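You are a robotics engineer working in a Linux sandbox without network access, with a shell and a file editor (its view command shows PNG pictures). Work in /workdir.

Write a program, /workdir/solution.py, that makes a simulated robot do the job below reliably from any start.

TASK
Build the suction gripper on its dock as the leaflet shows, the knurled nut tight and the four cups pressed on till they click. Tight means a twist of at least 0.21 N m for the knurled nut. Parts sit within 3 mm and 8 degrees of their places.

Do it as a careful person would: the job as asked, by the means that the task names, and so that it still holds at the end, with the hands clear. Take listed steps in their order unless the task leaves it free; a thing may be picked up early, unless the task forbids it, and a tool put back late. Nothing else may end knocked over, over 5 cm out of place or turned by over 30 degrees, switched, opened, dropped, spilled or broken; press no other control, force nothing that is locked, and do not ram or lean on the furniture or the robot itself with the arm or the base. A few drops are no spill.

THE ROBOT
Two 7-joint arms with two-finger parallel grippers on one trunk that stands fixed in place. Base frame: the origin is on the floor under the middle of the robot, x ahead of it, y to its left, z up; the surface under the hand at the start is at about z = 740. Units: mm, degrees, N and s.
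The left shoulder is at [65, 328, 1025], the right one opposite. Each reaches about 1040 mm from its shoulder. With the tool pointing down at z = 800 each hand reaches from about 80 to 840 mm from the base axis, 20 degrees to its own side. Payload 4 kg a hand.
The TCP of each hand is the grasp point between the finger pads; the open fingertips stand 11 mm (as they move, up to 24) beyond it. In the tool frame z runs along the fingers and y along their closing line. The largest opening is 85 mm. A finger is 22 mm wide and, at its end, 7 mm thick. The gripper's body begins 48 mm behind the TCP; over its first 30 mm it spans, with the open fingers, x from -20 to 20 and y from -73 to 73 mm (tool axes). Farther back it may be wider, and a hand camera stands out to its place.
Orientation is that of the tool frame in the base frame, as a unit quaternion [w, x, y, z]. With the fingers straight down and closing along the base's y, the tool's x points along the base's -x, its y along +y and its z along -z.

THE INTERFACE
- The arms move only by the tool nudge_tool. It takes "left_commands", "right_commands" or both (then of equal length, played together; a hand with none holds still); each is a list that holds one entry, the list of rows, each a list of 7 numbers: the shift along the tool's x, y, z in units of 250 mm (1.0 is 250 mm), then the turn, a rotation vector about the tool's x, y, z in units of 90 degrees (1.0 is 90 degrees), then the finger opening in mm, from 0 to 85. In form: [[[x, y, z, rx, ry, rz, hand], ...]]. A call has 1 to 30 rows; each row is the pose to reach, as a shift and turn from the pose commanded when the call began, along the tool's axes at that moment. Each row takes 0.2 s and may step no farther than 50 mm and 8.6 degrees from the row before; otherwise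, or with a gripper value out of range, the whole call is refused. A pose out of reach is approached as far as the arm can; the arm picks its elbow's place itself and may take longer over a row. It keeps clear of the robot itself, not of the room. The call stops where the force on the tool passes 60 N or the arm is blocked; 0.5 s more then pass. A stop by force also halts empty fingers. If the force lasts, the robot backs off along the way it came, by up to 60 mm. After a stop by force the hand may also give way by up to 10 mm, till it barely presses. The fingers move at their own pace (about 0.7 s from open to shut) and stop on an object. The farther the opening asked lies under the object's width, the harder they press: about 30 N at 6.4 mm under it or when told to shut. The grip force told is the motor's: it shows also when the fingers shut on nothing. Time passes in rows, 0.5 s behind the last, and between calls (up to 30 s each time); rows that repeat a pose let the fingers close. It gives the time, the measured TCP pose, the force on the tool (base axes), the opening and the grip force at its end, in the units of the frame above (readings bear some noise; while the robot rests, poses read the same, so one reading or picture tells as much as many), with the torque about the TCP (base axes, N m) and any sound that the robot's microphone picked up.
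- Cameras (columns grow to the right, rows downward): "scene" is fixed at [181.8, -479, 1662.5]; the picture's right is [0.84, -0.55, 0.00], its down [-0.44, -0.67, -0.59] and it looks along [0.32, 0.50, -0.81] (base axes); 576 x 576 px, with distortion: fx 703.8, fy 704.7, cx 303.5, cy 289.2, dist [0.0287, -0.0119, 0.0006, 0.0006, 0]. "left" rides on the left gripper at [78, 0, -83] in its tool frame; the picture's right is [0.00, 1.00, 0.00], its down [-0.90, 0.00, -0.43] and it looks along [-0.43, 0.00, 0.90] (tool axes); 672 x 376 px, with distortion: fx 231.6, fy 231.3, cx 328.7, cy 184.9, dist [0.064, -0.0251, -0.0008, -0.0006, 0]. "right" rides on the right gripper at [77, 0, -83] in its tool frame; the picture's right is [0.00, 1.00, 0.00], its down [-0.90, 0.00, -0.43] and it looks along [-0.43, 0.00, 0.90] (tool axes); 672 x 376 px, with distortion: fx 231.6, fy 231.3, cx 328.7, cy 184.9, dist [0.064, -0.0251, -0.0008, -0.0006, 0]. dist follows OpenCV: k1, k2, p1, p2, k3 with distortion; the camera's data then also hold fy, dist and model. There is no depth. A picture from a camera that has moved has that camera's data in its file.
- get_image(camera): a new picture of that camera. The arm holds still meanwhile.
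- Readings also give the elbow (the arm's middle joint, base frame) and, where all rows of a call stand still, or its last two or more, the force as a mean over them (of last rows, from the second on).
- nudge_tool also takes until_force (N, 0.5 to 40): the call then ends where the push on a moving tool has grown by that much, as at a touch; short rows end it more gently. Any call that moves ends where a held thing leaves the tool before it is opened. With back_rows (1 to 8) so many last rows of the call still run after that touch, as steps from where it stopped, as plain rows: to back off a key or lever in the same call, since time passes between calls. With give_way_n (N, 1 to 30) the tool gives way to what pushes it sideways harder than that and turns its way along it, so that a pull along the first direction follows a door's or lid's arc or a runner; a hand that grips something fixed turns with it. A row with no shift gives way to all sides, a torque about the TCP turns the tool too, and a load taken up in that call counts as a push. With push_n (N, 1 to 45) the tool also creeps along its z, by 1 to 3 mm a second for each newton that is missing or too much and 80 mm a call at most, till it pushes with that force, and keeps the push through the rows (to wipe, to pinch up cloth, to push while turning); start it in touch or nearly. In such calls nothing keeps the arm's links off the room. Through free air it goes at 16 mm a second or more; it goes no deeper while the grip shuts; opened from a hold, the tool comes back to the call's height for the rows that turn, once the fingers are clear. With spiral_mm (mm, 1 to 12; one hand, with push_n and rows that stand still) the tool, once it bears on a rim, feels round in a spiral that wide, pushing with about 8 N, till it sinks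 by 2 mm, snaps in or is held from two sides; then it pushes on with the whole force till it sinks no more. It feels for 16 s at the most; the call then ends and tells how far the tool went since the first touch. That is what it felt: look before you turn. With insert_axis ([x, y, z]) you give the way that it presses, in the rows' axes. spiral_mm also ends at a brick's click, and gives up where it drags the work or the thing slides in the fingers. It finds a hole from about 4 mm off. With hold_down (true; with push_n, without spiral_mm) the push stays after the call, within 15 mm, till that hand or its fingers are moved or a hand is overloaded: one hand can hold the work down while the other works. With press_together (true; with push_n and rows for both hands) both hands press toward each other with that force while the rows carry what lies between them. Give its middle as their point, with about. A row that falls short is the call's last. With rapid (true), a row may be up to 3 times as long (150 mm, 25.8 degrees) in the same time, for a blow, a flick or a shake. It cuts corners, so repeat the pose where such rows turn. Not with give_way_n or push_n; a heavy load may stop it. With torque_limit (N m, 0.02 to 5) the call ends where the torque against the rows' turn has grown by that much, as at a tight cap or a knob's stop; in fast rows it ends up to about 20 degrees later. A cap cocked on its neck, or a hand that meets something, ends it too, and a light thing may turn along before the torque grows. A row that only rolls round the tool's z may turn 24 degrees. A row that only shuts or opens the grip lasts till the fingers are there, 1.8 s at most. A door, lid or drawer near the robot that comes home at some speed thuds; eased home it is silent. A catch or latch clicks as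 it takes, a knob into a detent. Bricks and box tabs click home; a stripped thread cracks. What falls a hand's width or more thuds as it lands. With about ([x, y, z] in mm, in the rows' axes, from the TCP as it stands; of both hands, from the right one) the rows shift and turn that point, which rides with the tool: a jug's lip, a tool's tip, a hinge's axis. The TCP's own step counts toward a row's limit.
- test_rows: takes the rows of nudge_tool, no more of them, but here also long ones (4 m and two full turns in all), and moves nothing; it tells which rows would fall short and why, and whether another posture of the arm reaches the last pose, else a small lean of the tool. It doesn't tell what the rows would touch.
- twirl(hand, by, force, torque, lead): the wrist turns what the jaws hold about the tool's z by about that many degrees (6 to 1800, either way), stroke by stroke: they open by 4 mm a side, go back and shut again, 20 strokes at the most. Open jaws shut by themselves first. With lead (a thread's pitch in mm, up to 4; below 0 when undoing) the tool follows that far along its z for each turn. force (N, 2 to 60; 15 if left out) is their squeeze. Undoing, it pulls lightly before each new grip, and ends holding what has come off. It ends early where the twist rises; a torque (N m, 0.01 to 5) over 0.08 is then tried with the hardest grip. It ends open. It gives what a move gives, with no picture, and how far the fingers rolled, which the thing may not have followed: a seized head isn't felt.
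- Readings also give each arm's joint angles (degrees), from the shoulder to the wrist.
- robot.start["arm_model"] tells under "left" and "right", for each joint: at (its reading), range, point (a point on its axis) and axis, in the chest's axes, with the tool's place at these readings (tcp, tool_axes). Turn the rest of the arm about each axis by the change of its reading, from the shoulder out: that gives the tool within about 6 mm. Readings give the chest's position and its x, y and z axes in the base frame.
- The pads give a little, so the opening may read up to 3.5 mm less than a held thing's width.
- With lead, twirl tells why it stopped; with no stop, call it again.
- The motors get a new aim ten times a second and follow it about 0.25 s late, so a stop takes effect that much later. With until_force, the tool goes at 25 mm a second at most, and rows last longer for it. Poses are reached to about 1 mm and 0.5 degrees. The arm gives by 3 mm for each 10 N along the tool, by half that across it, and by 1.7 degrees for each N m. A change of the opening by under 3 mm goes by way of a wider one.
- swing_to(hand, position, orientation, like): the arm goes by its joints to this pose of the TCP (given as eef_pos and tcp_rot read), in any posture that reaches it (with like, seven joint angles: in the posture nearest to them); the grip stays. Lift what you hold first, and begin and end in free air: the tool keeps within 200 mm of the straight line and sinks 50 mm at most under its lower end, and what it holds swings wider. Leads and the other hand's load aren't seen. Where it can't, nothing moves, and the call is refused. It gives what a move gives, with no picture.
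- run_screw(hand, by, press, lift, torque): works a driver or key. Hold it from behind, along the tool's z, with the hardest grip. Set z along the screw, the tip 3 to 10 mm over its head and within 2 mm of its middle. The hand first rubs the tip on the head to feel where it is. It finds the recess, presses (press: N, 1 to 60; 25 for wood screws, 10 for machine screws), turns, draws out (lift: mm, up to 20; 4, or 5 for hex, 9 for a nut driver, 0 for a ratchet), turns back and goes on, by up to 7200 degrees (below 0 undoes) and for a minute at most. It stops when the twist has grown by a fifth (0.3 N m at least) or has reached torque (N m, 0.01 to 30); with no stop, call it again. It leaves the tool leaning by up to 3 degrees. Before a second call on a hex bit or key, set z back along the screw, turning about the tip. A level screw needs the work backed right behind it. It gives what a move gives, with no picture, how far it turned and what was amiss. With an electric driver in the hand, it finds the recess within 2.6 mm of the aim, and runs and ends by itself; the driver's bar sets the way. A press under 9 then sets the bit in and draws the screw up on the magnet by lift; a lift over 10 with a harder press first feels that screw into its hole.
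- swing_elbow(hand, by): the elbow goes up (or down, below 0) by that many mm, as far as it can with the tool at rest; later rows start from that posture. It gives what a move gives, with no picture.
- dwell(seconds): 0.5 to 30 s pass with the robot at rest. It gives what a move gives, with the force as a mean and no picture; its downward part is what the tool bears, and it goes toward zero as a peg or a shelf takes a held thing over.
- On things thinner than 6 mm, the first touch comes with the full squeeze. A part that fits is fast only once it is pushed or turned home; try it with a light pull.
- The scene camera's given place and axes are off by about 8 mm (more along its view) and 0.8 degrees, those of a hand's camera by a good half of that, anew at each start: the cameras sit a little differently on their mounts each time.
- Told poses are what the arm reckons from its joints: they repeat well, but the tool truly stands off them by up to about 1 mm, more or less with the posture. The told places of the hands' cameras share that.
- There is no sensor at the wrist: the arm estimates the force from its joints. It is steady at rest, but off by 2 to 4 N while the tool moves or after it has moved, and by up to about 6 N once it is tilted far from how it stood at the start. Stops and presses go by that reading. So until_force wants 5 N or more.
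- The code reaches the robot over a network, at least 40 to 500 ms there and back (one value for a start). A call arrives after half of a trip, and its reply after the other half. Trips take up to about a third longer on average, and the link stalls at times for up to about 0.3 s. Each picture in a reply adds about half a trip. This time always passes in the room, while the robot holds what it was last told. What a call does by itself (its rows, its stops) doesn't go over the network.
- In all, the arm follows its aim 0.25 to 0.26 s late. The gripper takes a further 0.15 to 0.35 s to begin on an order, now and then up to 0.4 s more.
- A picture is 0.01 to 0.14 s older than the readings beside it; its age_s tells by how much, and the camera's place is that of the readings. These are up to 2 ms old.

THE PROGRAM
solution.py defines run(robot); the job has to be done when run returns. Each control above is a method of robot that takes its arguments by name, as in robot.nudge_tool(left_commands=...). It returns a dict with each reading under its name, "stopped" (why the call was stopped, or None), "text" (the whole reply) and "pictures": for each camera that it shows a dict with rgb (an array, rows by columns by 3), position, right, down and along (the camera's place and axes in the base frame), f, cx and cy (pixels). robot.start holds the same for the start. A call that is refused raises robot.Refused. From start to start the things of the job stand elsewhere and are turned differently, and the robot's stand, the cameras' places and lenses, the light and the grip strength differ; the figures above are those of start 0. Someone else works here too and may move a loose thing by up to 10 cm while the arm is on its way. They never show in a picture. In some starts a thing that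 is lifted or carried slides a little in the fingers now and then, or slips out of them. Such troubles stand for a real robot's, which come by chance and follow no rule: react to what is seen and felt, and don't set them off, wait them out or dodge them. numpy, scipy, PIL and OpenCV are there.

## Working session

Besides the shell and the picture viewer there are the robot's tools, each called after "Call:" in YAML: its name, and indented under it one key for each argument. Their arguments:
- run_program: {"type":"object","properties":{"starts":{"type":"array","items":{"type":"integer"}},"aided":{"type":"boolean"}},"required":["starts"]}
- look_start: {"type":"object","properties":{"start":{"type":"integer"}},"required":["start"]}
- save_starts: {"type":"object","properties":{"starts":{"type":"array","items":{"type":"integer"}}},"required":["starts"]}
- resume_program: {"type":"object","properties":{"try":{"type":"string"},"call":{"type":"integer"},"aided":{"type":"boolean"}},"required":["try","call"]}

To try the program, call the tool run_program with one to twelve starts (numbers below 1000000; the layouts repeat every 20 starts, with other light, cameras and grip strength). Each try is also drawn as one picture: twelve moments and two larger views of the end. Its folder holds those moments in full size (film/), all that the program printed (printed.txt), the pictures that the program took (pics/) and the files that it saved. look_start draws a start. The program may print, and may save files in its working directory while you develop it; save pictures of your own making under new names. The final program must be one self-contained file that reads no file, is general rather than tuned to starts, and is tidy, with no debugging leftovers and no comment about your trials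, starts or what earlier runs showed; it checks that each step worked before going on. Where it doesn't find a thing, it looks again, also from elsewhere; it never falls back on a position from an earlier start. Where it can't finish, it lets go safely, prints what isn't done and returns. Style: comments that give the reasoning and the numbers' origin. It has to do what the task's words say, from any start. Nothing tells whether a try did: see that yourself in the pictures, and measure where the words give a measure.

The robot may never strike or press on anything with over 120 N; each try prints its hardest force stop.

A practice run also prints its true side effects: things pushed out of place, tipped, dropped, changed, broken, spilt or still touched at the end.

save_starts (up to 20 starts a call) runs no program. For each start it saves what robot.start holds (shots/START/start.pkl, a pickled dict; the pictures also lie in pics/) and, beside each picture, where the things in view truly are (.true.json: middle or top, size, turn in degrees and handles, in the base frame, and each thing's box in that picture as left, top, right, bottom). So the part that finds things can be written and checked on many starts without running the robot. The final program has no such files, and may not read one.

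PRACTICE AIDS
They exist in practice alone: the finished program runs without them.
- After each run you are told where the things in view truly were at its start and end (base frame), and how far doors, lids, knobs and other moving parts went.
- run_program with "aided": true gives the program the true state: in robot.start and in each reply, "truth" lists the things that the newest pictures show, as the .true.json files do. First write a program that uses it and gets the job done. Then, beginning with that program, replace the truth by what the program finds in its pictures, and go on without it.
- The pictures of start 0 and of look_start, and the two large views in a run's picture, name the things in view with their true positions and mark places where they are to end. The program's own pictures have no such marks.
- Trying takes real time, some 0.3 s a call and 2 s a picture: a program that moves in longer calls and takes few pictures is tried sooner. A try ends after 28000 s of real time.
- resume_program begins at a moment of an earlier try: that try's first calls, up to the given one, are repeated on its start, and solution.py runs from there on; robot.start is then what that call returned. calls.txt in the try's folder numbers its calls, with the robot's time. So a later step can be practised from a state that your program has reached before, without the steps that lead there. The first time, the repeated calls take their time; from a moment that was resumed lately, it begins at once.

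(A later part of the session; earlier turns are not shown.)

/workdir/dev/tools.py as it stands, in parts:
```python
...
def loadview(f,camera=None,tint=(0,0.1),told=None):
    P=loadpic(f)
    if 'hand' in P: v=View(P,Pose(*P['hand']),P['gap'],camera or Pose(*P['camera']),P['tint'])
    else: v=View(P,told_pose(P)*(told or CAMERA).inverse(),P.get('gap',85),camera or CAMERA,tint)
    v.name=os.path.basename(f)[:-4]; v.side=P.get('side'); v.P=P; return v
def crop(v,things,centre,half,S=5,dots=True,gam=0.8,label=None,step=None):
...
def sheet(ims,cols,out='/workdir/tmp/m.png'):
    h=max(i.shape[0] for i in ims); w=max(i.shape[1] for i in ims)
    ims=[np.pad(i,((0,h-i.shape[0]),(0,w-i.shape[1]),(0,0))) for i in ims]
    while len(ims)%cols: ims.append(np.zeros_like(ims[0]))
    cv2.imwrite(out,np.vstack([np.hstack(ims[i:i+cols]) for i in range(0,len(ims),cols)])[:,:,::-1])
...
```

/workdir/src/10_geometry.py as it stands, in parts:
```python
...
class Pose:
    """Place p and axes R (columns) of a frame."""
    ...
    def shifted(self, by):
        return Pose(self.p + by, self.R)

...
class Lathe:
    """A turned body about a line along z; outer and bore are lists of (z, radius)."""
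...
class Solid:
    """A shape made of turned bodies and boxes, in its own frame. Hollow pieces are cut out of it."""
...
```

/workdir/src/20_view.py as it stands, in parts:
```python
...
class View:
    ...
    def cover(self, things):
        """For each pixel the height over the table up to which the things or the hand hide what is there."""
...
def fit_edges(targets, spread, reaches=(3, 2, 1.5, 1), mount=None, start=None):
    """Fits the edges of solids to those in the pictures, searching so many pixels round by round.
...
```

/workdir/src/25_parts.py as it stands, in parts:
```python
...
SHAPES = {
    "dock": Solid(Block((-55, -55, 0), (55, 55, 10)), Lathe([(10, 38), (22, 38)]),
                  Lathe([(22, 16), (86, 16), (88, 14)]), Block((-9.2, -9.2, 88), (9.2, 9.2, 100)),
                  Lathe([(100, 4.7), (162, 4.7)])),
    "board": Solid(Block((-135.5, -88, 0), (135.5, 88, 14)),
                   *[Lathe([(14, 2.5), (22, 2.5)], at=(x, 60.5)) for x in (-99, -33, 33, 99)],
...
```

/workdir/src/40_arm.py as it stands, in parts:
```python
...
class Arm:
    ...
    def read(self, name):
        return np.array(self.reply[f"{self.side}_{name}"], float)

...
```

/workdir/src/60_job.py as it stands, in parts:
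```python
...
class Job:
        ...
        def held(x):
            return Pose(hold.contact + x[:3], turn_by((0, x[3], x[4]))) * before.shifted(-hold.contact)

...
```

```bash
cd /workdir && cut -c1-260 runs/011_start0/log.txt
```

```text
   8.3 c1       swing_to {} [ 315.2  500.3 1012.7] F [-1.4 -2.6  1.9] gap 85.1 j [-51  -9   3 128 -26  49  69]   
  13.3 c2       swing_to {} [ 315.3 -499.9 1013. ] F [ 0.1 -1.3  0.2] gap 85.1 j [-52  -9   2 127 -27  50  70]   
  14.6 c4    look v001 left [ 313.46  499.76 1011.83] gap 85.1
  18.2 c6    look v002 left [ 645.43  398.39 1012.94] gap 85.1
  21.3 c8    look v003 left [ 645.67  130.14 1013.06] gap 85.1
  24.9 c10    look v004 left [ 315.5   169.44 1011.92] gap 85.1
  29.7 c13    look v005 right [ 314.46 -497.96 1013.01] gap 85.1
  33.3 c15    look v006 right [ 646.57 -400.15 1012.91] gap 85.1
  36.6 c17    look v007 right [ 646.07 -129.98 1013.88] gap 85.1
  40.2 c19    look v008 right [ 316.   -170.93 1011.63] gap 85.1
  43.4 c20 left [-7.64  4.29  1.35] [ 0.13 -0.25 -0.11] [0.01 0.1 ]
  43.4 c20 right [ 2.41  2.18 -4.32] [-0.31 -0.17 -0.37] [-0.05  0.05]
  43.4 c20    board [ 516.6 -101.5  751. ] tilt 0.0 yaw -91.4 m1.53
  43.4 c20    leaflet [824.4  91.7 867. ] tilt 34.0 yaw -8.6 m1.41
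  43.4 c20    manifold [444.3 525.5 756. ] tilt 0.0 yaw 31.9 m1.29
  43.4 c20    retainer [590.4 257.6 748.8] tilt 0.0 yaw 54.2 m1.70
  43.4 c20    ring [378.2 368.5 749.4] tilt 0.0 yaw 0.0 m1.47
  43.4 c20    cup [ 376.8 -111.   757.8] tilt 0.0 yaw -0.0 m1.59
  43.4 c20    cup [610.2  48.1 757.8] tilt 0.0 yaw 0.0 m1.58
  43.4 c20    cup [ 478.9 -286.9  757.8] tilt 0.0 yaw 0.0 m1.57
  43.4 c20    cup [ 573.6 -288.   757.8] tilt 0.0 yaw 0.0 m1.55
  43.4 c20    filter [663.  -84.8 749. ] tilt 0.0 yaw 0.0 m1.40
  43.4 c20    filter [648.  -39.1 749. ] tilt 0.0 yaw 0.0 m1.36
  43.4 c20    filter [573.  110.8 749. ] tilt 0.0 yaw -0.0 m1.45
  43.4 c20    filter [407.5  83.3 749. ] tilt 0.0 yaw -0.0 m1.40
  43.4 c20    stem [352.3 157.3 765. ] tilt 0.0 yaw 0.0 m1.36
  43.4 c20    stem [630.5 110.9 765. ] tilt 0.0 yaw 0.0 m1.31
  43.4 c20    nut [382.3 216.8 747.3] tilt 0.0 yaw -0.0 m1.51
  43.4 c20    stem [ 748.3 -191.3  765. ] tilt 0.0 yaw 0.0 m1.20
  43.4 c20    sleeve [442.6 233.  763. ] tilt 0.0 yaw 0.0 m1.26
  43.4 c20    stem [485.3  75.4 765. ] tilt 0.0 yaw 0.0 m1.39
  43.4 c20    dock [485.2 150.8 821. ] tilt 0.0 yaw 0.2 m0.00
  43.4 c20 survey real 80 s
  43.4 c20 ==== STEP 0 ('sleeve', None, 22, 162) real 80
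  43.4 c20 PLAN l stem [485.3  75.4 765. ] t0 c1.0/1.0 y-40 l0 w14 tip17.0 -> [300.   0.] t0 +0.0 y-40 l0 (4.9s)
  80.6 c22       swing_elbow {'by': 300} [487.6  73.2 853. ] F [-1.  -0.3  0.4] gap 85.1 j [ 47  39  26  93 -20  53  26]   
  80.6 c23    look v009 left [485.84  74.61 853.  ] gap 85.1
  80.6 c23     now stem [485.3  76.5 765. ] tilt 0.0 yaw -0.0 m1.56 moved 1.1 TRUE [487.0, 75.0, 765.0] tilt 0 err [-1.7  1.5  0. ]
  80.6 c23 PLAN l stem [485.3  76.5 765. ] t0 c0.3/0.4 y-50 l0 w14 tip17.0 -> [300.   0.] t0 +0.0 y-60 l0 (0.9s)
  85.5 c25       swing_elbow {'by': 300} [487.2  75.2 851.3] F [0.7 0.1 0.7] gap 25.3 j [37 37 11 92 -8 51 26]   
  89.6 c26       nudge_tool {'until_force': 10.0} [487.   74.7 780.7] F [-0.6 -0.1  0.9] gap 25.3 j [36 44  9 95 -9 42 27]   
  91.1 c27   take True gap 14.1 [-1.23  0.    1.01]
  93.9 c29    look v010 left [300.05   1.11 816.56] gap 14.1
  93.9 c29     in hand 1.07912560563341 [1.07 0.04 0.11] [ 0.   -0.87  0.  ] 0.2s TRUE [301.0, -1.0, 799.0] tilt 0 err [-1.3  2.4 -0. ]
  97.7 c30       nudge_tool {'until_force': 8.0} [301.4  -1.3 782.7] F [-0.2  0.8  1.6] gap 14.1 j [ 58  36   6 113  -6  31  12]   
 101.4 c33    look v011 left [300.12  -0.43 853.43] gap 24.8
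 101.4 c33     now stem [300.1   0.4 765. ] tilt 0.0 yaw -0.0 m1.41 moved 0.8 TRUE [301.0, -1.0, 765.0] tilt 0 err [-0.9  1.4  0. ]
 101.4 c33 PLAN l sleeve [442.6 233.  763. ] t0 c1.7/4.9 y-10 l0 w50 tip37.0 -> port None +39.9 y-10 l0 (1.5s)
 107.5 c35       swing_elbow {'by': 300} [443.4 231.1 868.6] F [0.1 0.  0.9] gap 84.8 j [ 32  26  24 112 -14  45  10]   
 107.5 c36    look v012 left [441.25 232.17 868.51] gap 84.8
 107.5 c36     now sleeve [443.4 233.5 763. ] tilt 0.0 yaw 0.0 m1.52 moved 1.0 TRUE [444.0, 233.0, 763.0] tilt 0 err [-0.6  0.5  0. ]
 107.5 c36 PLAN l sleeve [443.4 233.5 763. ] t0 c0.9/4.1 y-10 l0 w50 tip37.0 -> port None +39.9 y-10 l0 (0.6s)
 114.5 c38       nudge_tool {'until_force': 10.0} [445.4 232.3 798.7] F [-0.6 -0.1  1.1] gap 60.0 j [ 28  34  19 115 -20  34  15]   
 120.4 c41   take False gap 60.0 False
 120.4 c41 PLAN l sleeve [443.4 233.5 763. ] t0 c0.9/4.1 y-10 l0 w50 tip37.0 -> port None +39.9 y-10 l0 (0.4s)
 122.6 c43    look v013 left [443.33 233.27 868.3 ] gap 84.8
 122.6 c43     now sleeve [480.9 285.3 763. ] tilt 0.0 yaw 0.0 m1.61 moved 63.9 TRUE [482.0, 285.0, 763.0] tilt 0 err [-1.1  0.3  0. ]
 122.6 c43     GONE sleeve [443.4 233.5 763. ] tilt 0.0 yaw 0.0 m1.52 TRUE [482.0, 285.0, 763.0] tilt 0 err [-38.6 -51.5   0. ]
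 122.6 c43 PLAN l sleeve [480.9 285.3 763. ] t0 c1.1/4.3 y-10 l0 w50 tip37.0 -> port None +39.9 y-10 l0 (0.3s)
 128.2 c45       swing_elbow {'by': 300} [483.6 284.1 868.4] F [ 0.1 -0.3  0.8] gap 84.8 j [  9  28   4 106  -3  46   7]   
 128.2 c46    look v014 left [481.37 285.2  868.28] gap 84.8
 128.2 c46     now sleeve [481.3 285.8 763. ] tilt 0.0 yaw 0.0 m1.54 moved 0.6 TRUE [482.0, 285.0, 763.0] tilt 0 err [-0.7  0.8  0. ]
 128.2 c46 PLAN l sleeve [481.3 285.8 763. ] t0 c0.9/4.1 y-10 l0 w50 tip37.0 -> port None +39.9 y-10 l0 (0.4s)
 135.3 c48       nudge_tool {'until_force': 10.0} [483.1 285.5 797.8] F [-0.1  0.3 -0.1] gap 60.0 j [  8  36   4 110  -4  35   8]   
 137.2 c49   take True gap 49.6 [ 0.41  0.   -0.01]
 140.9 c51    look v015 left [485.78 150.81 969.7 ] gap 49.6
 140.9 c51     in hand 1.1994768759120504 [-1.13  0.09  0.38] [0.   2.05 0.  ] 0.3s TRUE [487.0, 150.0, 934.0] tilt 0 err [-1.1  0.7  0.2]
 140.9 c51     seat (array([485.58, 150.77, 761.78]), array([ 0.39, -0.  , -0.22]), 'yaw 0.07 twist 0.00') 0.1s
 149.8 c53       nudge_tool {'until_force': 8.0} [488.7 150.2 890.9] F [0.5 0.2 0.8] gap 49.6 j [ 23  30   1  96  -1  54 -12]   
 153.3 c54       nudge_tool {'until_force': 8.0} [488.5 150.4 859.9] F [-0.2  1.5  0.9] gap 49.6 j [ 23  33   1  98  -1  49 -12]   
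 153.3 c54   lower sleeve True off [-0.2   0.48 39.66] short 39.9
 156.8 c57    look v016 left [486.24 151.01 930.04] gap 60.0
 156.8 c57 ==== STEP 1 ('ring', None, 68, 162) real 216
 156.8 c57 PLAN l ring [378.8 368.7 749.4] t0 c1.4/3.2 y-10 l0 w54 tip9.4 -> port None +22.3 y-10 l0 (0.9s)
 162.1 c59    look v017 left [379.41 368.73 839.8 ] gap 84.8
 162.1 c59     now ring [378.8 368.6 749.4] tilt 0.0 yaw 0.0 m1.39 moved 0.1 TRUE [380.0, 368.0, 749.0] tilt 0 err [-1.2  0.6  0.4]
 162.1 c59 PLAN l ring [378.8 368.6 749.4] t0 c0.9/2.7 y-10 l0 w54 tip9.4 -> port None +22.3 y-10 l0 (0.3s)
 168.9 c61       nudge_tool {'until_force': 10.0} [380.8 368.1 769.6] F [-0.5 -1.2  0.7] gap 64.0 j [ -5  33   3 130  -6  18  23]   
 171.0 c62   take True gap 52.8 [-0.08  0.    0.12]
 175.2 c64    look v018 left [486.24 151.34 942.61] gap 52.8
 175.2 c64     in hand 0.73303322243018 [-0.25 -0.05  0.19] [ 0.   -1.39 -0.  ] 0.3s TRUE [488.0, 151.0, 922.0] tilt 0 err [-2.2  0.4 -0. ]
 175.2 c64     seat (array([485.37, 150.85, 807.9 ]), array([ 0.09, -0.15, -0.1 ]), 'yaw 0.06 twist -0.00') 0.2s
 184.2 c66       nudge_tool {'until_force': 8.0} [486.8 150.1 863.5] F [-1.1 -0.2  0.1] gap 52.8 j [ 23  32   1  99  -1  49 -12]   
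 185.6 c67       nudge_tool {'until_force': 8.0} [487.  150.1 859.8] F [-1.7  0.1  0.1] gap 52.8 j [ 23  33   1  99  -1  48 -12]   
 185.6 c67   lower ring True off [-0.85  0.09 22.02] short 22.3
 189.5 c70    look v019 left [484.94 151.04 930.01] gap 63.7
 189.5 c70 ==== STEP 2 ('manifold', None, 88, 162) real 259
 189.5 c70 PLAN l manifold [445.  526.2 756. ] t0 c0.9/1.0 y-13 l0 w53 tip13.5 -> port None +0.0 y-45 l0 (4.6s)
 199.1 c72    look v020 left [445.75 526.4  844.56] gap 85.1
 199.1 c72     now manifold [444.9 527.  756. ] tilt 0.0 yaw 31.8 m1.35 moved 0.8 TRUE [446.0, 526.0, 756.0] tilt 0 err [-1.1  1.   0. ]
 199.1 c72 PLAN l manifold [444.9 527.  756. ] t0 c0.4/0.4 y-13 l0 w53 tip13.5 -> port None +0.0 y-45 l0 (0.0s)
 205.8 c74       nudge_tool {'until_force': 10.0} [447.8 526.3 773.9] F [0.3 0.  0.2] gap 66.4 j [-24  40   4 108  -5  33  45]   
 207.7 c75   take True gap 52.8 [-0.78  0.    0.29]
 212.4 c77    look v021 left [485.27 151.28 945.14] gap 52.8
 212.4 c77     in hand 0.7167648567415115 [ 0.62  0.02 -0.36] [-0.15 -0.15 -0.3 ] 0.8s TRUE [487.0, 150.0, 927.0] tilt 0 err [-1.8  1.5  0.1]
 212.4 c77     seat (array([485.91, 151.76, 828.24]), array([0.76, 0.76, 0.24]), 'yaw -0.02 twist -0.00') 0.2s
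 221.8 c79       nudge_tool {'until_force': 8.0} [488.  150.3 867.4] F [ 0.7 -0.7 -1. ] gap 52.8 j [18 33 -7 98  5 50 18]   
 223.3 c80       nudge_tool {'until_force': 8.0} [488.2 150.  862.6] F [-0.5 -0.5  3.5] gap 52.8 j [18 33 -7 98  6 49 17]   
 223.3 c80   lower manifold True off [ 0.46 -0.2   0.  ] short 0.0
 227.2 c83    look v022 left [485.88 151.69 930.91] gap 66.4
 227.2 c83 ==== STEP 3 ('filter', 0, 93, 120) real 311
 227.2 c83 PLAN l filter [572.9 111.3 749. ] t0 c2.7/4.4 y-50 l-12 w16 tip11.3 -> port 0 +21.0 y-50 l-12 (4.7s)
 235.4 c85    look v023 left [576.24 108.17 845.75] gap 85.1
 235.4 c85     now filter [573.3 111.7 749. ] tilt 0.0 yaw -0.0 m1.53 moved 0.6 TRUE [574.0, 110.0, 749.0] tilt 0 err [-0.7  1.7  0. ]
 235.4 c85 PLAN l filter [573.3 111.7 749. ] t0 c2.2/3.9 y-50 l-12 w16 tip11.3 -> port 0 +21.0 y-50 l-12 (4.2s)
 245.7 c87       nudge_tool {'until_force': 10.0} [576.8 107.8 774.7] F [-0.9  1.4  1.8] gap 25.6 j [24 58 -5 64 10 69 18]   
 247.1 c88   take True gap 15.7 [ 0.53  0.   -0.25]
 250.2 c90    look v024 left [540.73 148.33 905.33] gap 15.7
 250.2 c90     in hand 11.963452932579617 [ 2.64  0.06 11.17] [0.   7.93 0.  ] 0.2s TRUE [540.0, 150.0, 879.0] tilt 0 err [ -0.5   0.1 -11.3]
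 250.2 c90     seat (array([538.02, 151.58, 833.5 ]), array([ 0.11, -0.4 ,  0.5 ]), 'yaw -0.08 twist 0.03') 0.9s
 254.6 c92       nudge_tool {'until_force': 8.0} [541.3 147.8 900.6] F [ 0.9  1.1 -0.1] gap 15.7 j [21 43 -6 71 10 77 21]   
 254.6 c92   lower filter True off [-0.27  0.11 20.92] short 21.0
 258.6 c95    look v025 left [539.89 148.76 971.21] gap 25.6
 258.6 c95 ==== STEP 4 ('filter', 1, 93, 120) real 359
 258.6 c95 PLAN l filter [409.1  84.6 749. ] t0 c2.8/4.5 y-110 l-12 w16 tip11.3 -> port 1 +21.0 y-110 l-12 (4.3s)
 267.5 c97    look v026 left [408.57  81.23 845.02] gap 85.1
 267.5 c97     now cup [613.6  48.7 757.8] tilt 0.0 yaw 0.0 m1.58 moved 3.5 TRUE [612.0, 47.0, 758.0] tilt 0 err [ 1.6  1.7 -0.2]
 267.5 c97     now filter [409.2  84.  749. ] tilt 0.0 yaw -0.0 m1.52 moved 0.6 TRUE [409.0, 83.0, 749.0] tilt 0 err [0.2 1.  0. ]
 267.5 c97 PLAN l filter [409.2  84.  749. ] t0 c2.0/3.7 y-110 l-12 w16 tip11.3 -> port 1 +21.0 y-110 l-12 (3.9s)
 278.1 c99       nudge_tool {'until_force': 10.0} [408.8  79.4 774.5] F [-1.3 -0.5  1.2] gap 25.9 j [ 33  43 -15 105  32  43  40]   
 279.4 c100   take True gap 16.0 [ 0.25  0.   -0.02]
 283.6 c102    look v027 left [484.68 199.78 905.12] gap 16.0
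 283.6 c102     in hand 9.854203047468408 [-4.8  -0.39  6.89] [ 0.   -5.76  0.  ] 0.1s TRUE [486.0, 202.0, 879.0] tilt 1 err [ 2.8  7.8 -5.8]
 283.6 c102     seat (array([487.65, 203.43, 833.69]), array([ 1.56, -0.23,  0.69]), 'yaw -0.01 twist -0.21') 0.7s
 287.7 c104       nudge_tool {'until_force': 8.0} [484.3 193.5 895.6] F [-0.8  0.8  1.9] gap 16.0 j [ 14  30 -18  99  26  57  65]   
 287.7 c104   lower filter True off [ 0.43  0.32 21.  ] short 21.0
 291.7 c107    look v028 left [483.68 194.29 966.23] gap 25.6
 291.7 c107 ==== STEP 5 ('filter', 2, 93, 120) real 401
 291.7 c107 PLAN r filter [663.  -84.8 749. ] t0 c2.2/4.3 y20 l0 w16 tip9.0 -> port 2 +21.0 y20 l0 (3.2s)
 307.9 c110       swing_elbow {'by': 300} [664.1 -86.8 844.7] F [ 0.1 -0.6  0.5] gap 85.1 j [ 30  57  20  53 -18  72   7]   
 307.9 c111    look v029 right [663.51 -85.04 844.43] gap 85.1
 307.9 c111     now filter [663.6 -83.8 749. ] tilt 0.0 yaw 0.0 m1.46 moved 1.2 TRUE [664.0, -86.0, 749.0] tilt 0 err [-0.4  2.2  0. ]
 307.9 c111 PLAN r filter [663.6 -83.8 749. ] t0 c1.4/3.5 y20 l0 w16 tip9.0 -> port 2 +21.0 y20 l0 (2.0s)
 316.5 c113       nudge_tool {'until_force': 10.0} [664.  -84.9 773.6] F [-0.6 -0.1  1.9] gap 25.9 j [ 29  62  19  55 -18  65   8]   
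 317.9 c114   take True gap 16.0 [-0.26  0.    0.28]
 322.4 c116    look v030 right [435.86 151.79 905.76] gap 16.0
 322.4 c116     in hand 8.841744832808406 [-4.86 -0.14  7.38] [ 0.    1.83 -0.  ] 0.2s TRUE [436.0, 150.0, 880.0] tilt 1 err [-4.8  0.2 -6.3]
 322.4 c116     seat (array([433.95, 151.88, 832.69]), array([-1.44,  0.32, -0.31]), 'yaw -0.17 twist -0.19') 0.7s
 326.4 c118       nudge_tool {'until_force': 8.0} [439.7 151.4 894.3] F [-0.4 -0.7  0.4] gap 16.0 j [ 60  49  19  60 -15  73 -23]   
 326.4 c118   lower filter True off [-0.33 -0.18 20.68] short 21.0
 330.2 c121    look v031 right [438.96 152.96 964.68] gap 26.4
 330.2 c121 ==== STEP 6 ('filter', 3, 93, 120) real 443
 330.2 c121 PLAN r filter [648.7 -39.3 749. ] t0 c1.9/4.0 y20 l0 w16 tip9.0 -> port 3 +21.0 y40 l0 (1.2s)
 335.6 c123    look v032 right [648.9  -38.35 842.87] gap 85.1
 335.6 c123     now filter [648.2 -38.9 749. ] tilt 0.0 yaw -0.0 m1.47 moved 0.6 TRUE [649.0, -41.0, 749.0] tilt 0 err [-0.8  2.1  0. ]
 335.6 c123 PLAN r filter [648.2 -38.9 749. ] t0 c1.4/3.5 y20 l0 w16 tip9.0 -> port 3 +21.0 y40 l0 (0.8s)
 343.0 c125       nudge_tool {'until_force': 10.0} [649.2 -40.4 772.9] F [ 0.6 -0.9  0.8] gap 25.9 j [ 33  63  19  54 -18  65   3]   
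 344.3 c126   take True gap 16.0 [-0.14  0.    0.02]
 348.3 c128    look v033 right [485.76  99.85 902.56] gap 16.0
 348.3 c128     in hand 7.690758628973696 [-4.94 -0.14  5.89] [ 0.    2.23 -0.  ] 0.2s TRUE [487.0, 98.0, 878.0] tilt 0 err [-4.8 -1.1 -5.8]
 348.3 c128     seat (array([485.34,  99.54, 832.31]), array([-0.5 , -0.29, -0.69]), 'yaw -0.25 twist -0.21') 0.8s
 352.5 c130       nudge_tool {'until_force': 8.0} [490.5 101.4 892.9] F [ 0.  -1.6  0.3] gap 16.0 j [ 52  48  16  62 -12  71   2]   
 352.5 c130   lower filter True off [ 0.04  0.15 21.19] short 21.0
 356.3 c133    look v034 right [489.32 102.28 963.  ] gap 25.6
 356.3 c133 ==== STEP 7 ('stem', 0, 112, 120) real 471
 356.3 c133 PLAN l stem [300.1   0.4 765. ] t0 c1.0/1.1 y-50 l0 w14 tip17.0 -> port 0 +0.0 y-50 l0 (2.3s)
 365.9 c135       swing_elbow {'by': 300} [ 316.6 -501.  1011.3] F [-1.6 -0.3 -0.4] gap 25.6 j [ -4 -14  41 128 -13  45  53]   
 372.4 c137       swing_elbow {'by': 300} [300.2  -1.1 851.5] F [-0.1  0.3  0.1] gap 85.1 j [ 47  29 -10 110   7  42 -11]   
 372.4 c138    look v035 left [298.65   0.46 851.54] gap 85.1
 372.4 c138     now stem [299.8   0.3 765. ] tilt 0.0 yaw -0.0 m1.41 moved 0.3 TRUE [301.0, -1.0, 765.0] tilt 0 err [-1.2  1.3  0. ]
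 372.4 c138 PLAN l stem [299.8   0.3 765. ] t0 c0.2/0.2 y-50 l0 w14 tip17.0 -> port 0 +0.0 y-50 l0 (1.7s)
 380.9 c140       nudge_tool {'until_force': 10.0} [301.4  -1.1 781.3] F [-0.3 -1.   2.1] gap 25.3 j [ 48  37  -8 112   9  31 -12]   
 382.2 c141   take True gap 14.1 [-0.55  0.    1.07]
 386.6 c143    look v036 left [538.29 151.33 912.11] gap 14.1
 386.6 c143     in hand 0.7577545802524946 [ 0.72  0.09 -0.2 ] [ 0.   -1.04  0.  ] 0.2s TRUE [540.0, 149.0, 894.0] tilt 0 err [-2.   2.5  0.8]
 386.6 c143     seat (array([538.1 , 151.96, 852.31]), array([0.56, 0.64, 0.31]), 'yaw -0.09 twist 0.07') 0.9s
 391.4 c145       nudge_tool {'until_force': 8.0} [540.4 150.8 893.5] F [-0.3  0.3  1.8] gap 14.1 j [16 36 -8 86  5 59 26]   
 391.4 c145   lower stem True off [ 0.75  0.17 -1.25] short 0.0
 394.9 c148    look v037 left [538.3  152.51 962.79] gap 24.3
 394.9 c148 ==== STEP 8 ('stem', 1, 112, 120) real 512
 394.9 c148 PLAN l stem [352.  156.1 765. ] t0 c0.7/0.7 y-50 l0 w14 tip17.0 -> port 1 +0.0 y-50 l0 (1.2s)
 399.9 c150    look v038 left [351.62 155.52 851.36] gap 85.1
 399.9 c150     now stem [352.9 158.2 765. ] tilt 0.0 yaw 0.0 m1.41 moved 2.3 TRUE [354.0, 157.0, 765.0] tilt 0 err [-1.1  1.2  0. ]
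 399.9 c150 PLAN l stem [352.9 158.2 765. ] t0 c0.2/0.2 y-50 l0 w14 tip17.0 -> port 1 +0.0 y-50 l0 (1.6s)
 408.2 c152       nudge_tool {'until_force': 10.0} [354.7 156.7 781.7] F [-0.4 -0.6  1. ] gap 25.3 j [ 25  32  -7 125  10  23  10]   
 409.6 c153   take True gap 14.1 [-1.03  0.    0.78]
 413.3 c155    look v039 left [486.23 203.88 913.32] gap 14.1
 413.3 c155     in hand 0.6773034914825695 [0.67 0.1  0.03] [ 0.   -0.63  0.  ] 0.2s TRUE [487.0, 202.0, 896.0] tilt 0 err [-1.2  2.2  0. ]
 413.3 c155     seat (array([486.15, 206.35, 852.78]), array([-0.05,  2.38,  0.78]), 'yaw 0.82 twist 1.49') 0.6s
 417.4 c157       nudge_tool {'until_force': 8.0} [488.4 204.1 910.4] F [ 0.5 -0.4  3.1] gap 14.1 j [11 27 -7 99  4 54 30]  stopped in row 4 (left hand): the force on the tool changed by as much as was asked; the commanded pose now lies on the row's line, as f
 419.2 c158       nudge_tool {'until_force': 14.0} [487.9 204.6 909.9] F [0.  0.2 3.2] gap 14.1 j [12 27 -7 98  4 55 30]  stopped in row 5 (left hand): the force on the tool changed by as much as was asked; the commanded pose now lies on the row's line, as far
 419.2 c158   lower stem False off [ 0.22 -0.3  14.74] short 0.0
 420.6 c160    look v040 left [486.16 206.   911.14] gap 14.1
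 420.6 c160     in hand 0.41352689903479223 [-0.41  0.01  0.08] [0.   0.91 0.  ] 0.2s TRUE [487.0, 205.0, 894.0] tilt 1 err [-1.2  1.4 -0.2]
 420.6 c160     seat (array([487.35, 204.92, 852.16]), array([ 0.56, -1.51,  0.16]), 'yaw -1.03 twist -0.57') 0.7s
 424.7 c162       nudge_tool {'until_force': 8.0} [490.4 202.6 910.4] F [-0.3 -0.4  2.7] gap 14.1 j [11 27 -7 98  4 55 30]  stopped in row 4 (left hand): the force on the tool changed by as much as was asked; the commanded pose now lies on the row's line, as f
 426.5 c163       nudge_tool {'until_force': 14.0} [490.3 202.5 910.1] F [-0.1 -0.8  2. ] gap 14.1 j [11 27 -7 98  4 55 30]  stopped in row 5 (left hand): the force on the tool changed by as much as was asked; the commanded pose now lies on the row's line, as 
 426.5 c163   lower stem False off [ 0.89 -0.37 15.6 ] short 0.0
 427.9 c165    look v041 left [488.04 204.52 911.29] gap 14.1
 427.9 c165     in hand 0.20744287983933396 [-0.11 -0.03  0.01] [ 0.    0.36 -0.  ] 0.2s TRUE [489.0, 203.0, 894.0] tilt 2 err [-1.4  1.9 -0.1]
 427.9 c165     seat (array([487.27, 204.77, 852.01]), array([-0.19,  0.19,  0.01]), 'yaw -1.06 twist -0.82') 0.6s
 431.8 c167       nudge_tool {'until_force': 8.0} [490.1 202.7 909.8] F [-0.1 -0.9  2.5] gap 14.1 j [12 27 -7 98  4 55 29]  stopped in row 4 (left hand): the force on the tool changed by as much as was asked; the commanded pose now lies on the row's line, as f
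 433.7 c168       nudge_tool {'until_force': 14.0} [490.  202.6 909.5] F [-0.9 -0.4  4.3] gap 14.1 j [12 27 -7 98  4 54 30]  stopped in row 5 (left hand): the force on the tool changed by as much as was asked; the commanded pose now lies on the row's line, as 
 433.7 c168   lower stem False off [ 0.59 -0.02 15.3 ] short 0.0
 437.4 c169       nudge_tool {} [ 317.9  499.5 1013.6] F [-0.9 -0.3  0. ] gap 85.1 j [-28 -10  21 127 -20  48  61] {'heard': 'thud'}  
 438.4 c170       swing_elbow {'by': 300} [ 318.   499.4 1013.5] F [-1.  -0.5  0. ] gap 85.1 j [-28 -10  21 127 -20  48  61]   
 440.3 c171 END real 588 cpu 98
```

```bash
cd /workdir && cut -c1-300 runs/011_start2/log.txt; tail -12 runs/011_start2/calls.txt | cut -c1-400
```

```text
   5.0 c1       swing_to {} [ 315.6  500.6 1012.9] F [-1.7 -1.2 -1. ] gap 85.2 j [-51  -9   3 128 -27  49  70]   
  13.4 c2       swing_to {} [ 316.1 -500.1 1012.6] F [-1.3 -0.2 -1.4] gap 85.2 j [-50  -9   3 128 -27  49  69]   
  14.7 c4    look v001 left [ 314.96  500.95 1012.43] gap 85.2
  18.0 c6    look v002 left [ 645.47  400.46 1013.24] gap 85.2
  21.2 c8    look v003 left [ 647.24  130.41 1012.74] gap 85.2
  24.6 c10    look v004 left [ 315.23  168.11 1012.75] gap 85.2
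  29.1 c13    look v005 right [ 315.38 -498.82 1012.77] gap 85.2
  32.5 c15    look v006 right [ 645.32 -399.9  1012.24] gap 85.2
  35.5 c17    look v007 right [ 646.72 -130.07 1013.21] gap 85.2
  38.9 c19    look v008 right [ 315.8  -170.08 1011.33] gap 85.2
  41.9 c20 left [-2.64  2.17 -2.8 ] [-0.35  0.27 -0.09] [0.   0.12]
  41.9 c20 right [ 1.97  1.58 -5.85] [-0.23 -0.2  -0.32] [-0.01  0.11]
  41.9 c20    board [ 529.1 -297.5  751. ] tilt 0.0 yaw -88.5 m1.46
  41.9 c20    leaflet [ 826.6 -100.6  867. ] tilt 34.0 yaw -7.1 m1.45
  41.9 c20    manifold [609.5 391.2 756. ] tilt 0.0 yaw 86.7 m1.38
  41.9 c20    retainer [574.1 152.1 748.8] tilt 0.0 yaw 43.2 m1.64
  41.9 c20    ring [343.7  36.3 749.4] tilt 0.0 yaw -0.0 m1.34
  41.9 c20    cup [ 377.6 -365.8  757.8] tilt 0.0 yaw -0.0 m1.60
  41.9 c20    cup [ 495.4 -418.6  771.8] tilt 0.0 yaw 0.0 m1.59
  41.9 c20    cup [ 524.9 -262.2  771.8] tilt 0.0 yaw -0.0 m1.59
  41.9 c20    cup [603.6  10.2 757.8] tilt 0.0 yaw 0.0 m1.41
  41.9 c20    filter [ 648.8 -383.   749. ] tilt 0.0 yaw -0.0 m1.26
  41.9 c20    filter [ 676.6 -181.7  749. ] tilt 0.0 yaw -0.0 m1.34
  41.9 c20    filter [ 577.4 -229.9  763. ] tilt 0.0 yaw -0.0 m1.30
  41.9 c20    filter [ 555.2 -488.3  749. ] tilt 0.0 yaw -0.0 m1.34
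  41.9 c20    stem [ 332.6 -150.6  765. ] tilt 0.0 yaw -0.0 m1.31
  41.9 c20    stem [589.6 -94.8 765. ] tilt 0.0 yaw 0.0 m1.40
  41.9 c20    sleeve [431.6 137.9 763. ] tilt 0.0 yaw -0.0 m1.29
  41.9 c20    stem [ 658.  -237.2  765. ] tilt 0.0 yaw 0.0 m1.43
  41.9 c20    stem [ 390.3 -274.9  765. ] tilt 0.0 yaw -0.0 m1.35
  41.9 c20    nut [355.  -49.1 747.3] tilt 0.0 yaw -0.0 m1.46
  41.9 c20    dock [486.7 -49.6 821. ] tilt 0.0 yaw -0.9 m0.00
  41.9 c20 survey real 73 s
  41.9 c20 ==== STEP 0 ('sleeve', None, 22, 162) real 74
  41.9 c20 PLAN l sleeve [431.6 137.9 763. ] t0 c1.7/5.1 y-30 l0 w50 tip37.0 -> port None +39.9 y-30 l0 (1.5s)
  74.7 c22       swing_elbow {'by': 300} [432.5 137.6 868.8] F [-1.3 -1.4  1.5] gap 85.2 j [172 -36 131 108  34  52 -27]   
  74.7 c23    look v009 left [431.96 139.12 868.51] gap 85.2
  74.7 c23     now sleeve [432.9 137.1 763. ] tilt 0.0 yaw 0.0 m1.48 moved 1.5 TRUE [433.0, 136.0, 763.0] tilt 0 err [-0.1  1.1  0. ]
  74.7 c23 PLAN l sleeve [432.9 137.1 763. ] t0 c0.9/4.3 y-30 l0 w50 tip37.0 -> port None +39.9 y-30 l0 (0.7s)
  81.8 c25       nudge_tool {'until_force': 10.0} [433.6 135.4 798. ] F [-1.8 -0.5  1.1] gap 60.3 j [173 -46 131 112  48  46 -39]   
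  83.5 c26   take True gap 49.2 [-0.13  0.   -0.18]
  87.0 c27       nudge_tool {} [463.5  35.5 975.4] F [-2.2 -2.2  0.1] gap 49.2 j [175 -57  91  83  57  93 -49]   ['left hand out of reach, approached as far as the arm can: row 10 (row 10: joint 1 at its end (1 is at the shoulder); short by 26.0 mm and 0.0 degrees)']
  91.9 c29       nudge_tool {} [ 315.7  498.3 1012. ] F [-1.9  0.3  0.2] gap 85.2 j [ 82 -72  36 128  57  98 -46] {'heard': 'thud'}  
  96.2 c30       swing_elbow {'by': 300} [ 316.   498.3 1012. ] F [-2.4 -1.5  1.1] gap 85.2 j [ 14 -20  51 129   0  44  38]   
  97.5 c31 END real 133 cpu 30
20 41.9 s nudge_tool
21 73.6 s nudge_tool
22 74.7 s swing_elbow
23 75.0 s get_image
24 77.7 s nudge_tool
25 81.8 s nudge_tool
26 83.5 s nudge_tool
27 87.0 s nudge_tool
28 87.8 s nudge_tool
29 91.9 s nudge_tool
30 96.2 s swing_elbow
31 97.5 s nudge_tool
```

```bash
cd /workdir && cat > dev/h1.py <<'E'
exec(open('/workdir/dev/tools.py').read())
run=sys.argv[1]; ims=[]
for n in sys.argv[2:]:
    v=loadview(f'/workdir/runs/{run}/v{int(n):03d}.pkl'); P=v.P
    if P['held']:
        k,p,R,c,w=P['held']; pose=v.hand*Pose(p,R); cen=pose(SHAPES[k].middle); th=[(SHAPES[k],pose)]
    else:
        cen=v.hand((0,0,80)); th=[]
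    ims+=[crop(v,th,cen,60,S=3.3,dots=d,label=v.name,gam=0.7) for d in (False,True)][:2 if th else 1]
sheet(ims,4)
E
OMP_NUM_THREADS=1 python3 dev/h1.py 011_start0 24 27 30 33 25 28 31 34
```

```text
(no output)
```

View /workdir/tmp/m.png

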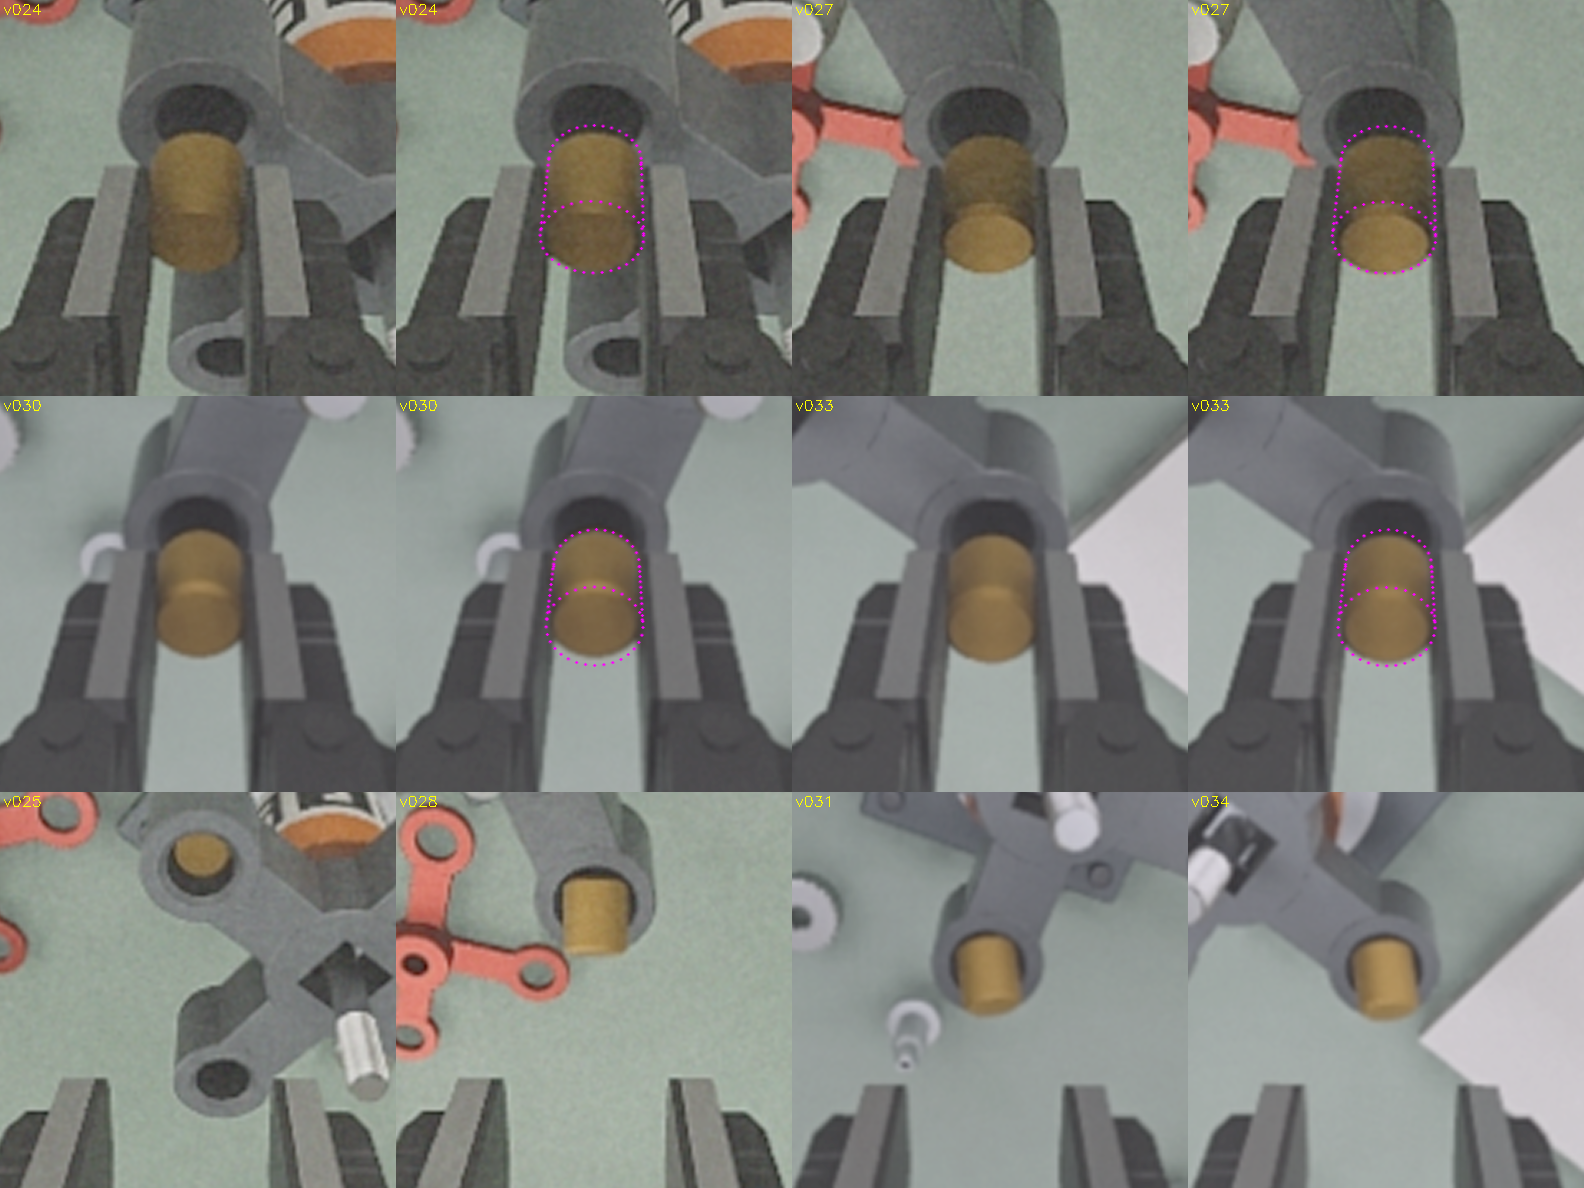

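```bash
cd /workdir && cat > dev/h2.py <<'E'
exec(open('/workdir/dev/tools.py').read())
ims=[]
for n in (24,27,30,33):
    v=loadview(f'/workdir/runs/011_start0/v{n:03d}.pkl'); P=v.P
    k,p,R,c,w=P['held']; held=Pose(p,R)
    for sol in [SHAPES[k]]+[Solid(Lathe([(0,r-c),(c,r),(h-c,r),(h,r-c)])) for r,c,h in((8,1,18),(7.8,1,18),(7.8,1.5,18),(8,1.5,18))]+[Solid(Lathe([(0,r),(h,r)])) for r,h in ((7.5,18),(7.5,17),(7.2,17),(7.5,16))]:
        x,s=fit_edges([(v,sol,lambda x:v.hand*held.shifted(x),v.cover([]))],[0.7,0.4,0.6])
        print(n,sol.pieces[0].outer[:2].tolist(),sol.height,x,'%.2f'%s)
    pose=v.hand*held
    ims.append(crop(v,[(SHAPES[k],pose)],pose((0,0,9)),28,S=10,dots=True,gam=0.7))
sheet(ims,2)
print([u for u in P['truth'] if 'filter' in u['name']])
E
OMP_NUM_THREADS=1 python3 dev/h2.py
```

```text
24 [[0.0, 8.0], [18.0, 8.0]] 18.0 [-1.12 -0.02 -0.48] 0.37
24 [[0.0, 7.0], [1.0, 8.0]] 18.0 [-0.58 -0.03 -0.16] 0.47
24 [[0.0, 6.8], [1.0, 7.8]] 18.0 [-0.38 -0.12 -0.43] 0.49
24 [[0.0, 6.3], [1.5, 7.8]] 18.0 [-0.14  0.08 -0.28] 0.33
24 [[0.0, 6.5], [1.5, 8.0]] 18.0 [-0.29 -0.04 -0.49] 0.45
24 [[0.0, 7.5], [18.0, 7.5]] 18.0 [-0.64 -0.08 -0.11] 0.43
24 [[0.0, 7.5], [17.0, 7.5]] 17.0 [-0.7  -0.15 -0.38] 0.47
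24 [[0.0, 7.2], [17.0, 7.2]] 17.0 [-0.48 -0.09 -0.36] 0.33
24 [[0.0, 7.5], [16.0, 7.5]] 16.0 [-0.69 -0.05 -0.31] 0.33
27 [[0.0, 8.0], [18.0, 8.0]] 18.0 [-0.09  0.02  0.04] 0.40
27 [[0.0, 7.0], [1.0, 8.0]] 18.0 [-0.91 -0.01 -0.17] 0.72
27 [[0.0, 6.8], [1.0, 7.8]] 18.0 [-0.71 -0.02 -0.5 ] 0.73
27 [[0.0, 6.3], [1.5, 7.8]] 18.0 [-0.69  0.   -0.76] 0.52
27 [[0.0, 6.5], [1.5, 8.0]] 18.0 [-0.63  0.01 -0.73] 0.69
27 [[0.0, 7.5], [18.0, 7.5]] 18.0 [-0.4  -0.02 -0.11] 0.35
27 [[0.0, 7.5], [17.0, 7.5]] 17.0 [-1.01 -0.12 -0.51] 0.53
27 [[0.0, 7.2], [17.0, 7.2]] 17.0 [-0.86 -0.2  -0.74] 0.45
27 [[0.0, 7.5], [16.0, 7.5]] 16.0 [-1.04 -0.13 -0.64] 0.38
30 [[0.0, 8.0], [18.0, 8.0]] 18.0 [ 0.8  -0.01  0.6 ] 0.45
30 [[0.0, 7.0], [1.0, 8.0]] 18.0 [0.13 0.05 0.41] 0.75
30 [[0.0, 6.8], [1.0, 7.8]] 18.0 [0.33 0.01 0.15] 0.75
30 [[0.0, 6.3], [1.5, 7.8]] 18.0 [ 0.36  0.01 -0.16] 0.61
30 [[0.0, 6.5], [1.5, 8.0]] 18.0 [0.31 0.03 0.01] 0.72
30 [[0.0, 7.5], [18.0, 7.5]] 18.0 [ 0.42 -0.02  0.5 ] 0.56
30 [[0.0, 7.5], [17.0, 7.5]] 17.0 [ 0.2  -0.01  0.06] 0.64
30 [[0.0, 7.2], [17.0, 7.2]] 17.0 [ 0.34 -0.07 -0.15] 0.56
30 [[0.0, 7.5], [16.0, 7.5]] 16.0 [ 0.21 -0.02 -0.1 ] 0.56
33 [[0.0, 8.0], [18.0, 8.0]] 18.0 [0.22 0.02 0.25] 0.44
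33 [[0.0, 7.0], [1.0, 8.0]] 18.0 [-0.51 -0.02 -0.  ] 0.68
33 [[0.0, 6.8], [1.0, 7.8]] 18.0 [-0.31 -0.04 -0.26] 0.66
33 [[0.0, 6.3], [1.5, 7.8]] 18.0 [-0.32  0.06 -0.56] 0.53
33 [[0.0, 6.5], [1.5, 8.0]] 18.0 [-0.35  0.05 -0.43] 0.63
33 [[0.0, 7.5], [18.0, 7.5]] 18.0 [-0.23 -0.01  0.09] 0.50
33 [[0.0, 7.5], [17.0, 7.5]] 17.0 [-0.49 -0.03 -0.32] 0.61
33 [[0.0, 7.2], [17.0, 7.2]] 17.0 [-0.28 -0.01 -0.38] 0.44
33 [[0.0, 7.5], [16.0, 7.5]] 16.0 [-0.49 -0.07 -0.37] 0.44
[{'name': 'bronze filter', 'centre': [539.0, 150.0, 841.0], 'size': [16.0, 16.0, 18.0], 'yaw': 12.0, 'tilt': 0, 'foot_top_z': [832.0, 850.0]}, {'name': 'bronze filter', 'centre': [488.0, 204.0, 863.0], 'size': [16.0, 16.0, 18.0], 'yaw': -133.0, 'tilt': 51, 'foot_top_z': [850.0, 877.0]}, {'name': 'bronze filter', 'centre': [487.0, 98.0, 878.0], 'size': [16.0, 16.0, 18.0], 'yaw': -10.0, 'tilt': 0, 'foot_top_z': [869.0, 887.0]}, {'name': 'bronze filter', 'centre': [433.0, 149.0, 863.0], 'size': [16.0, 16.0, 18.0], 'yaw': 49.0, 'tilt': 43, 'foot_top_z': [849.0, 876.0]}]
```

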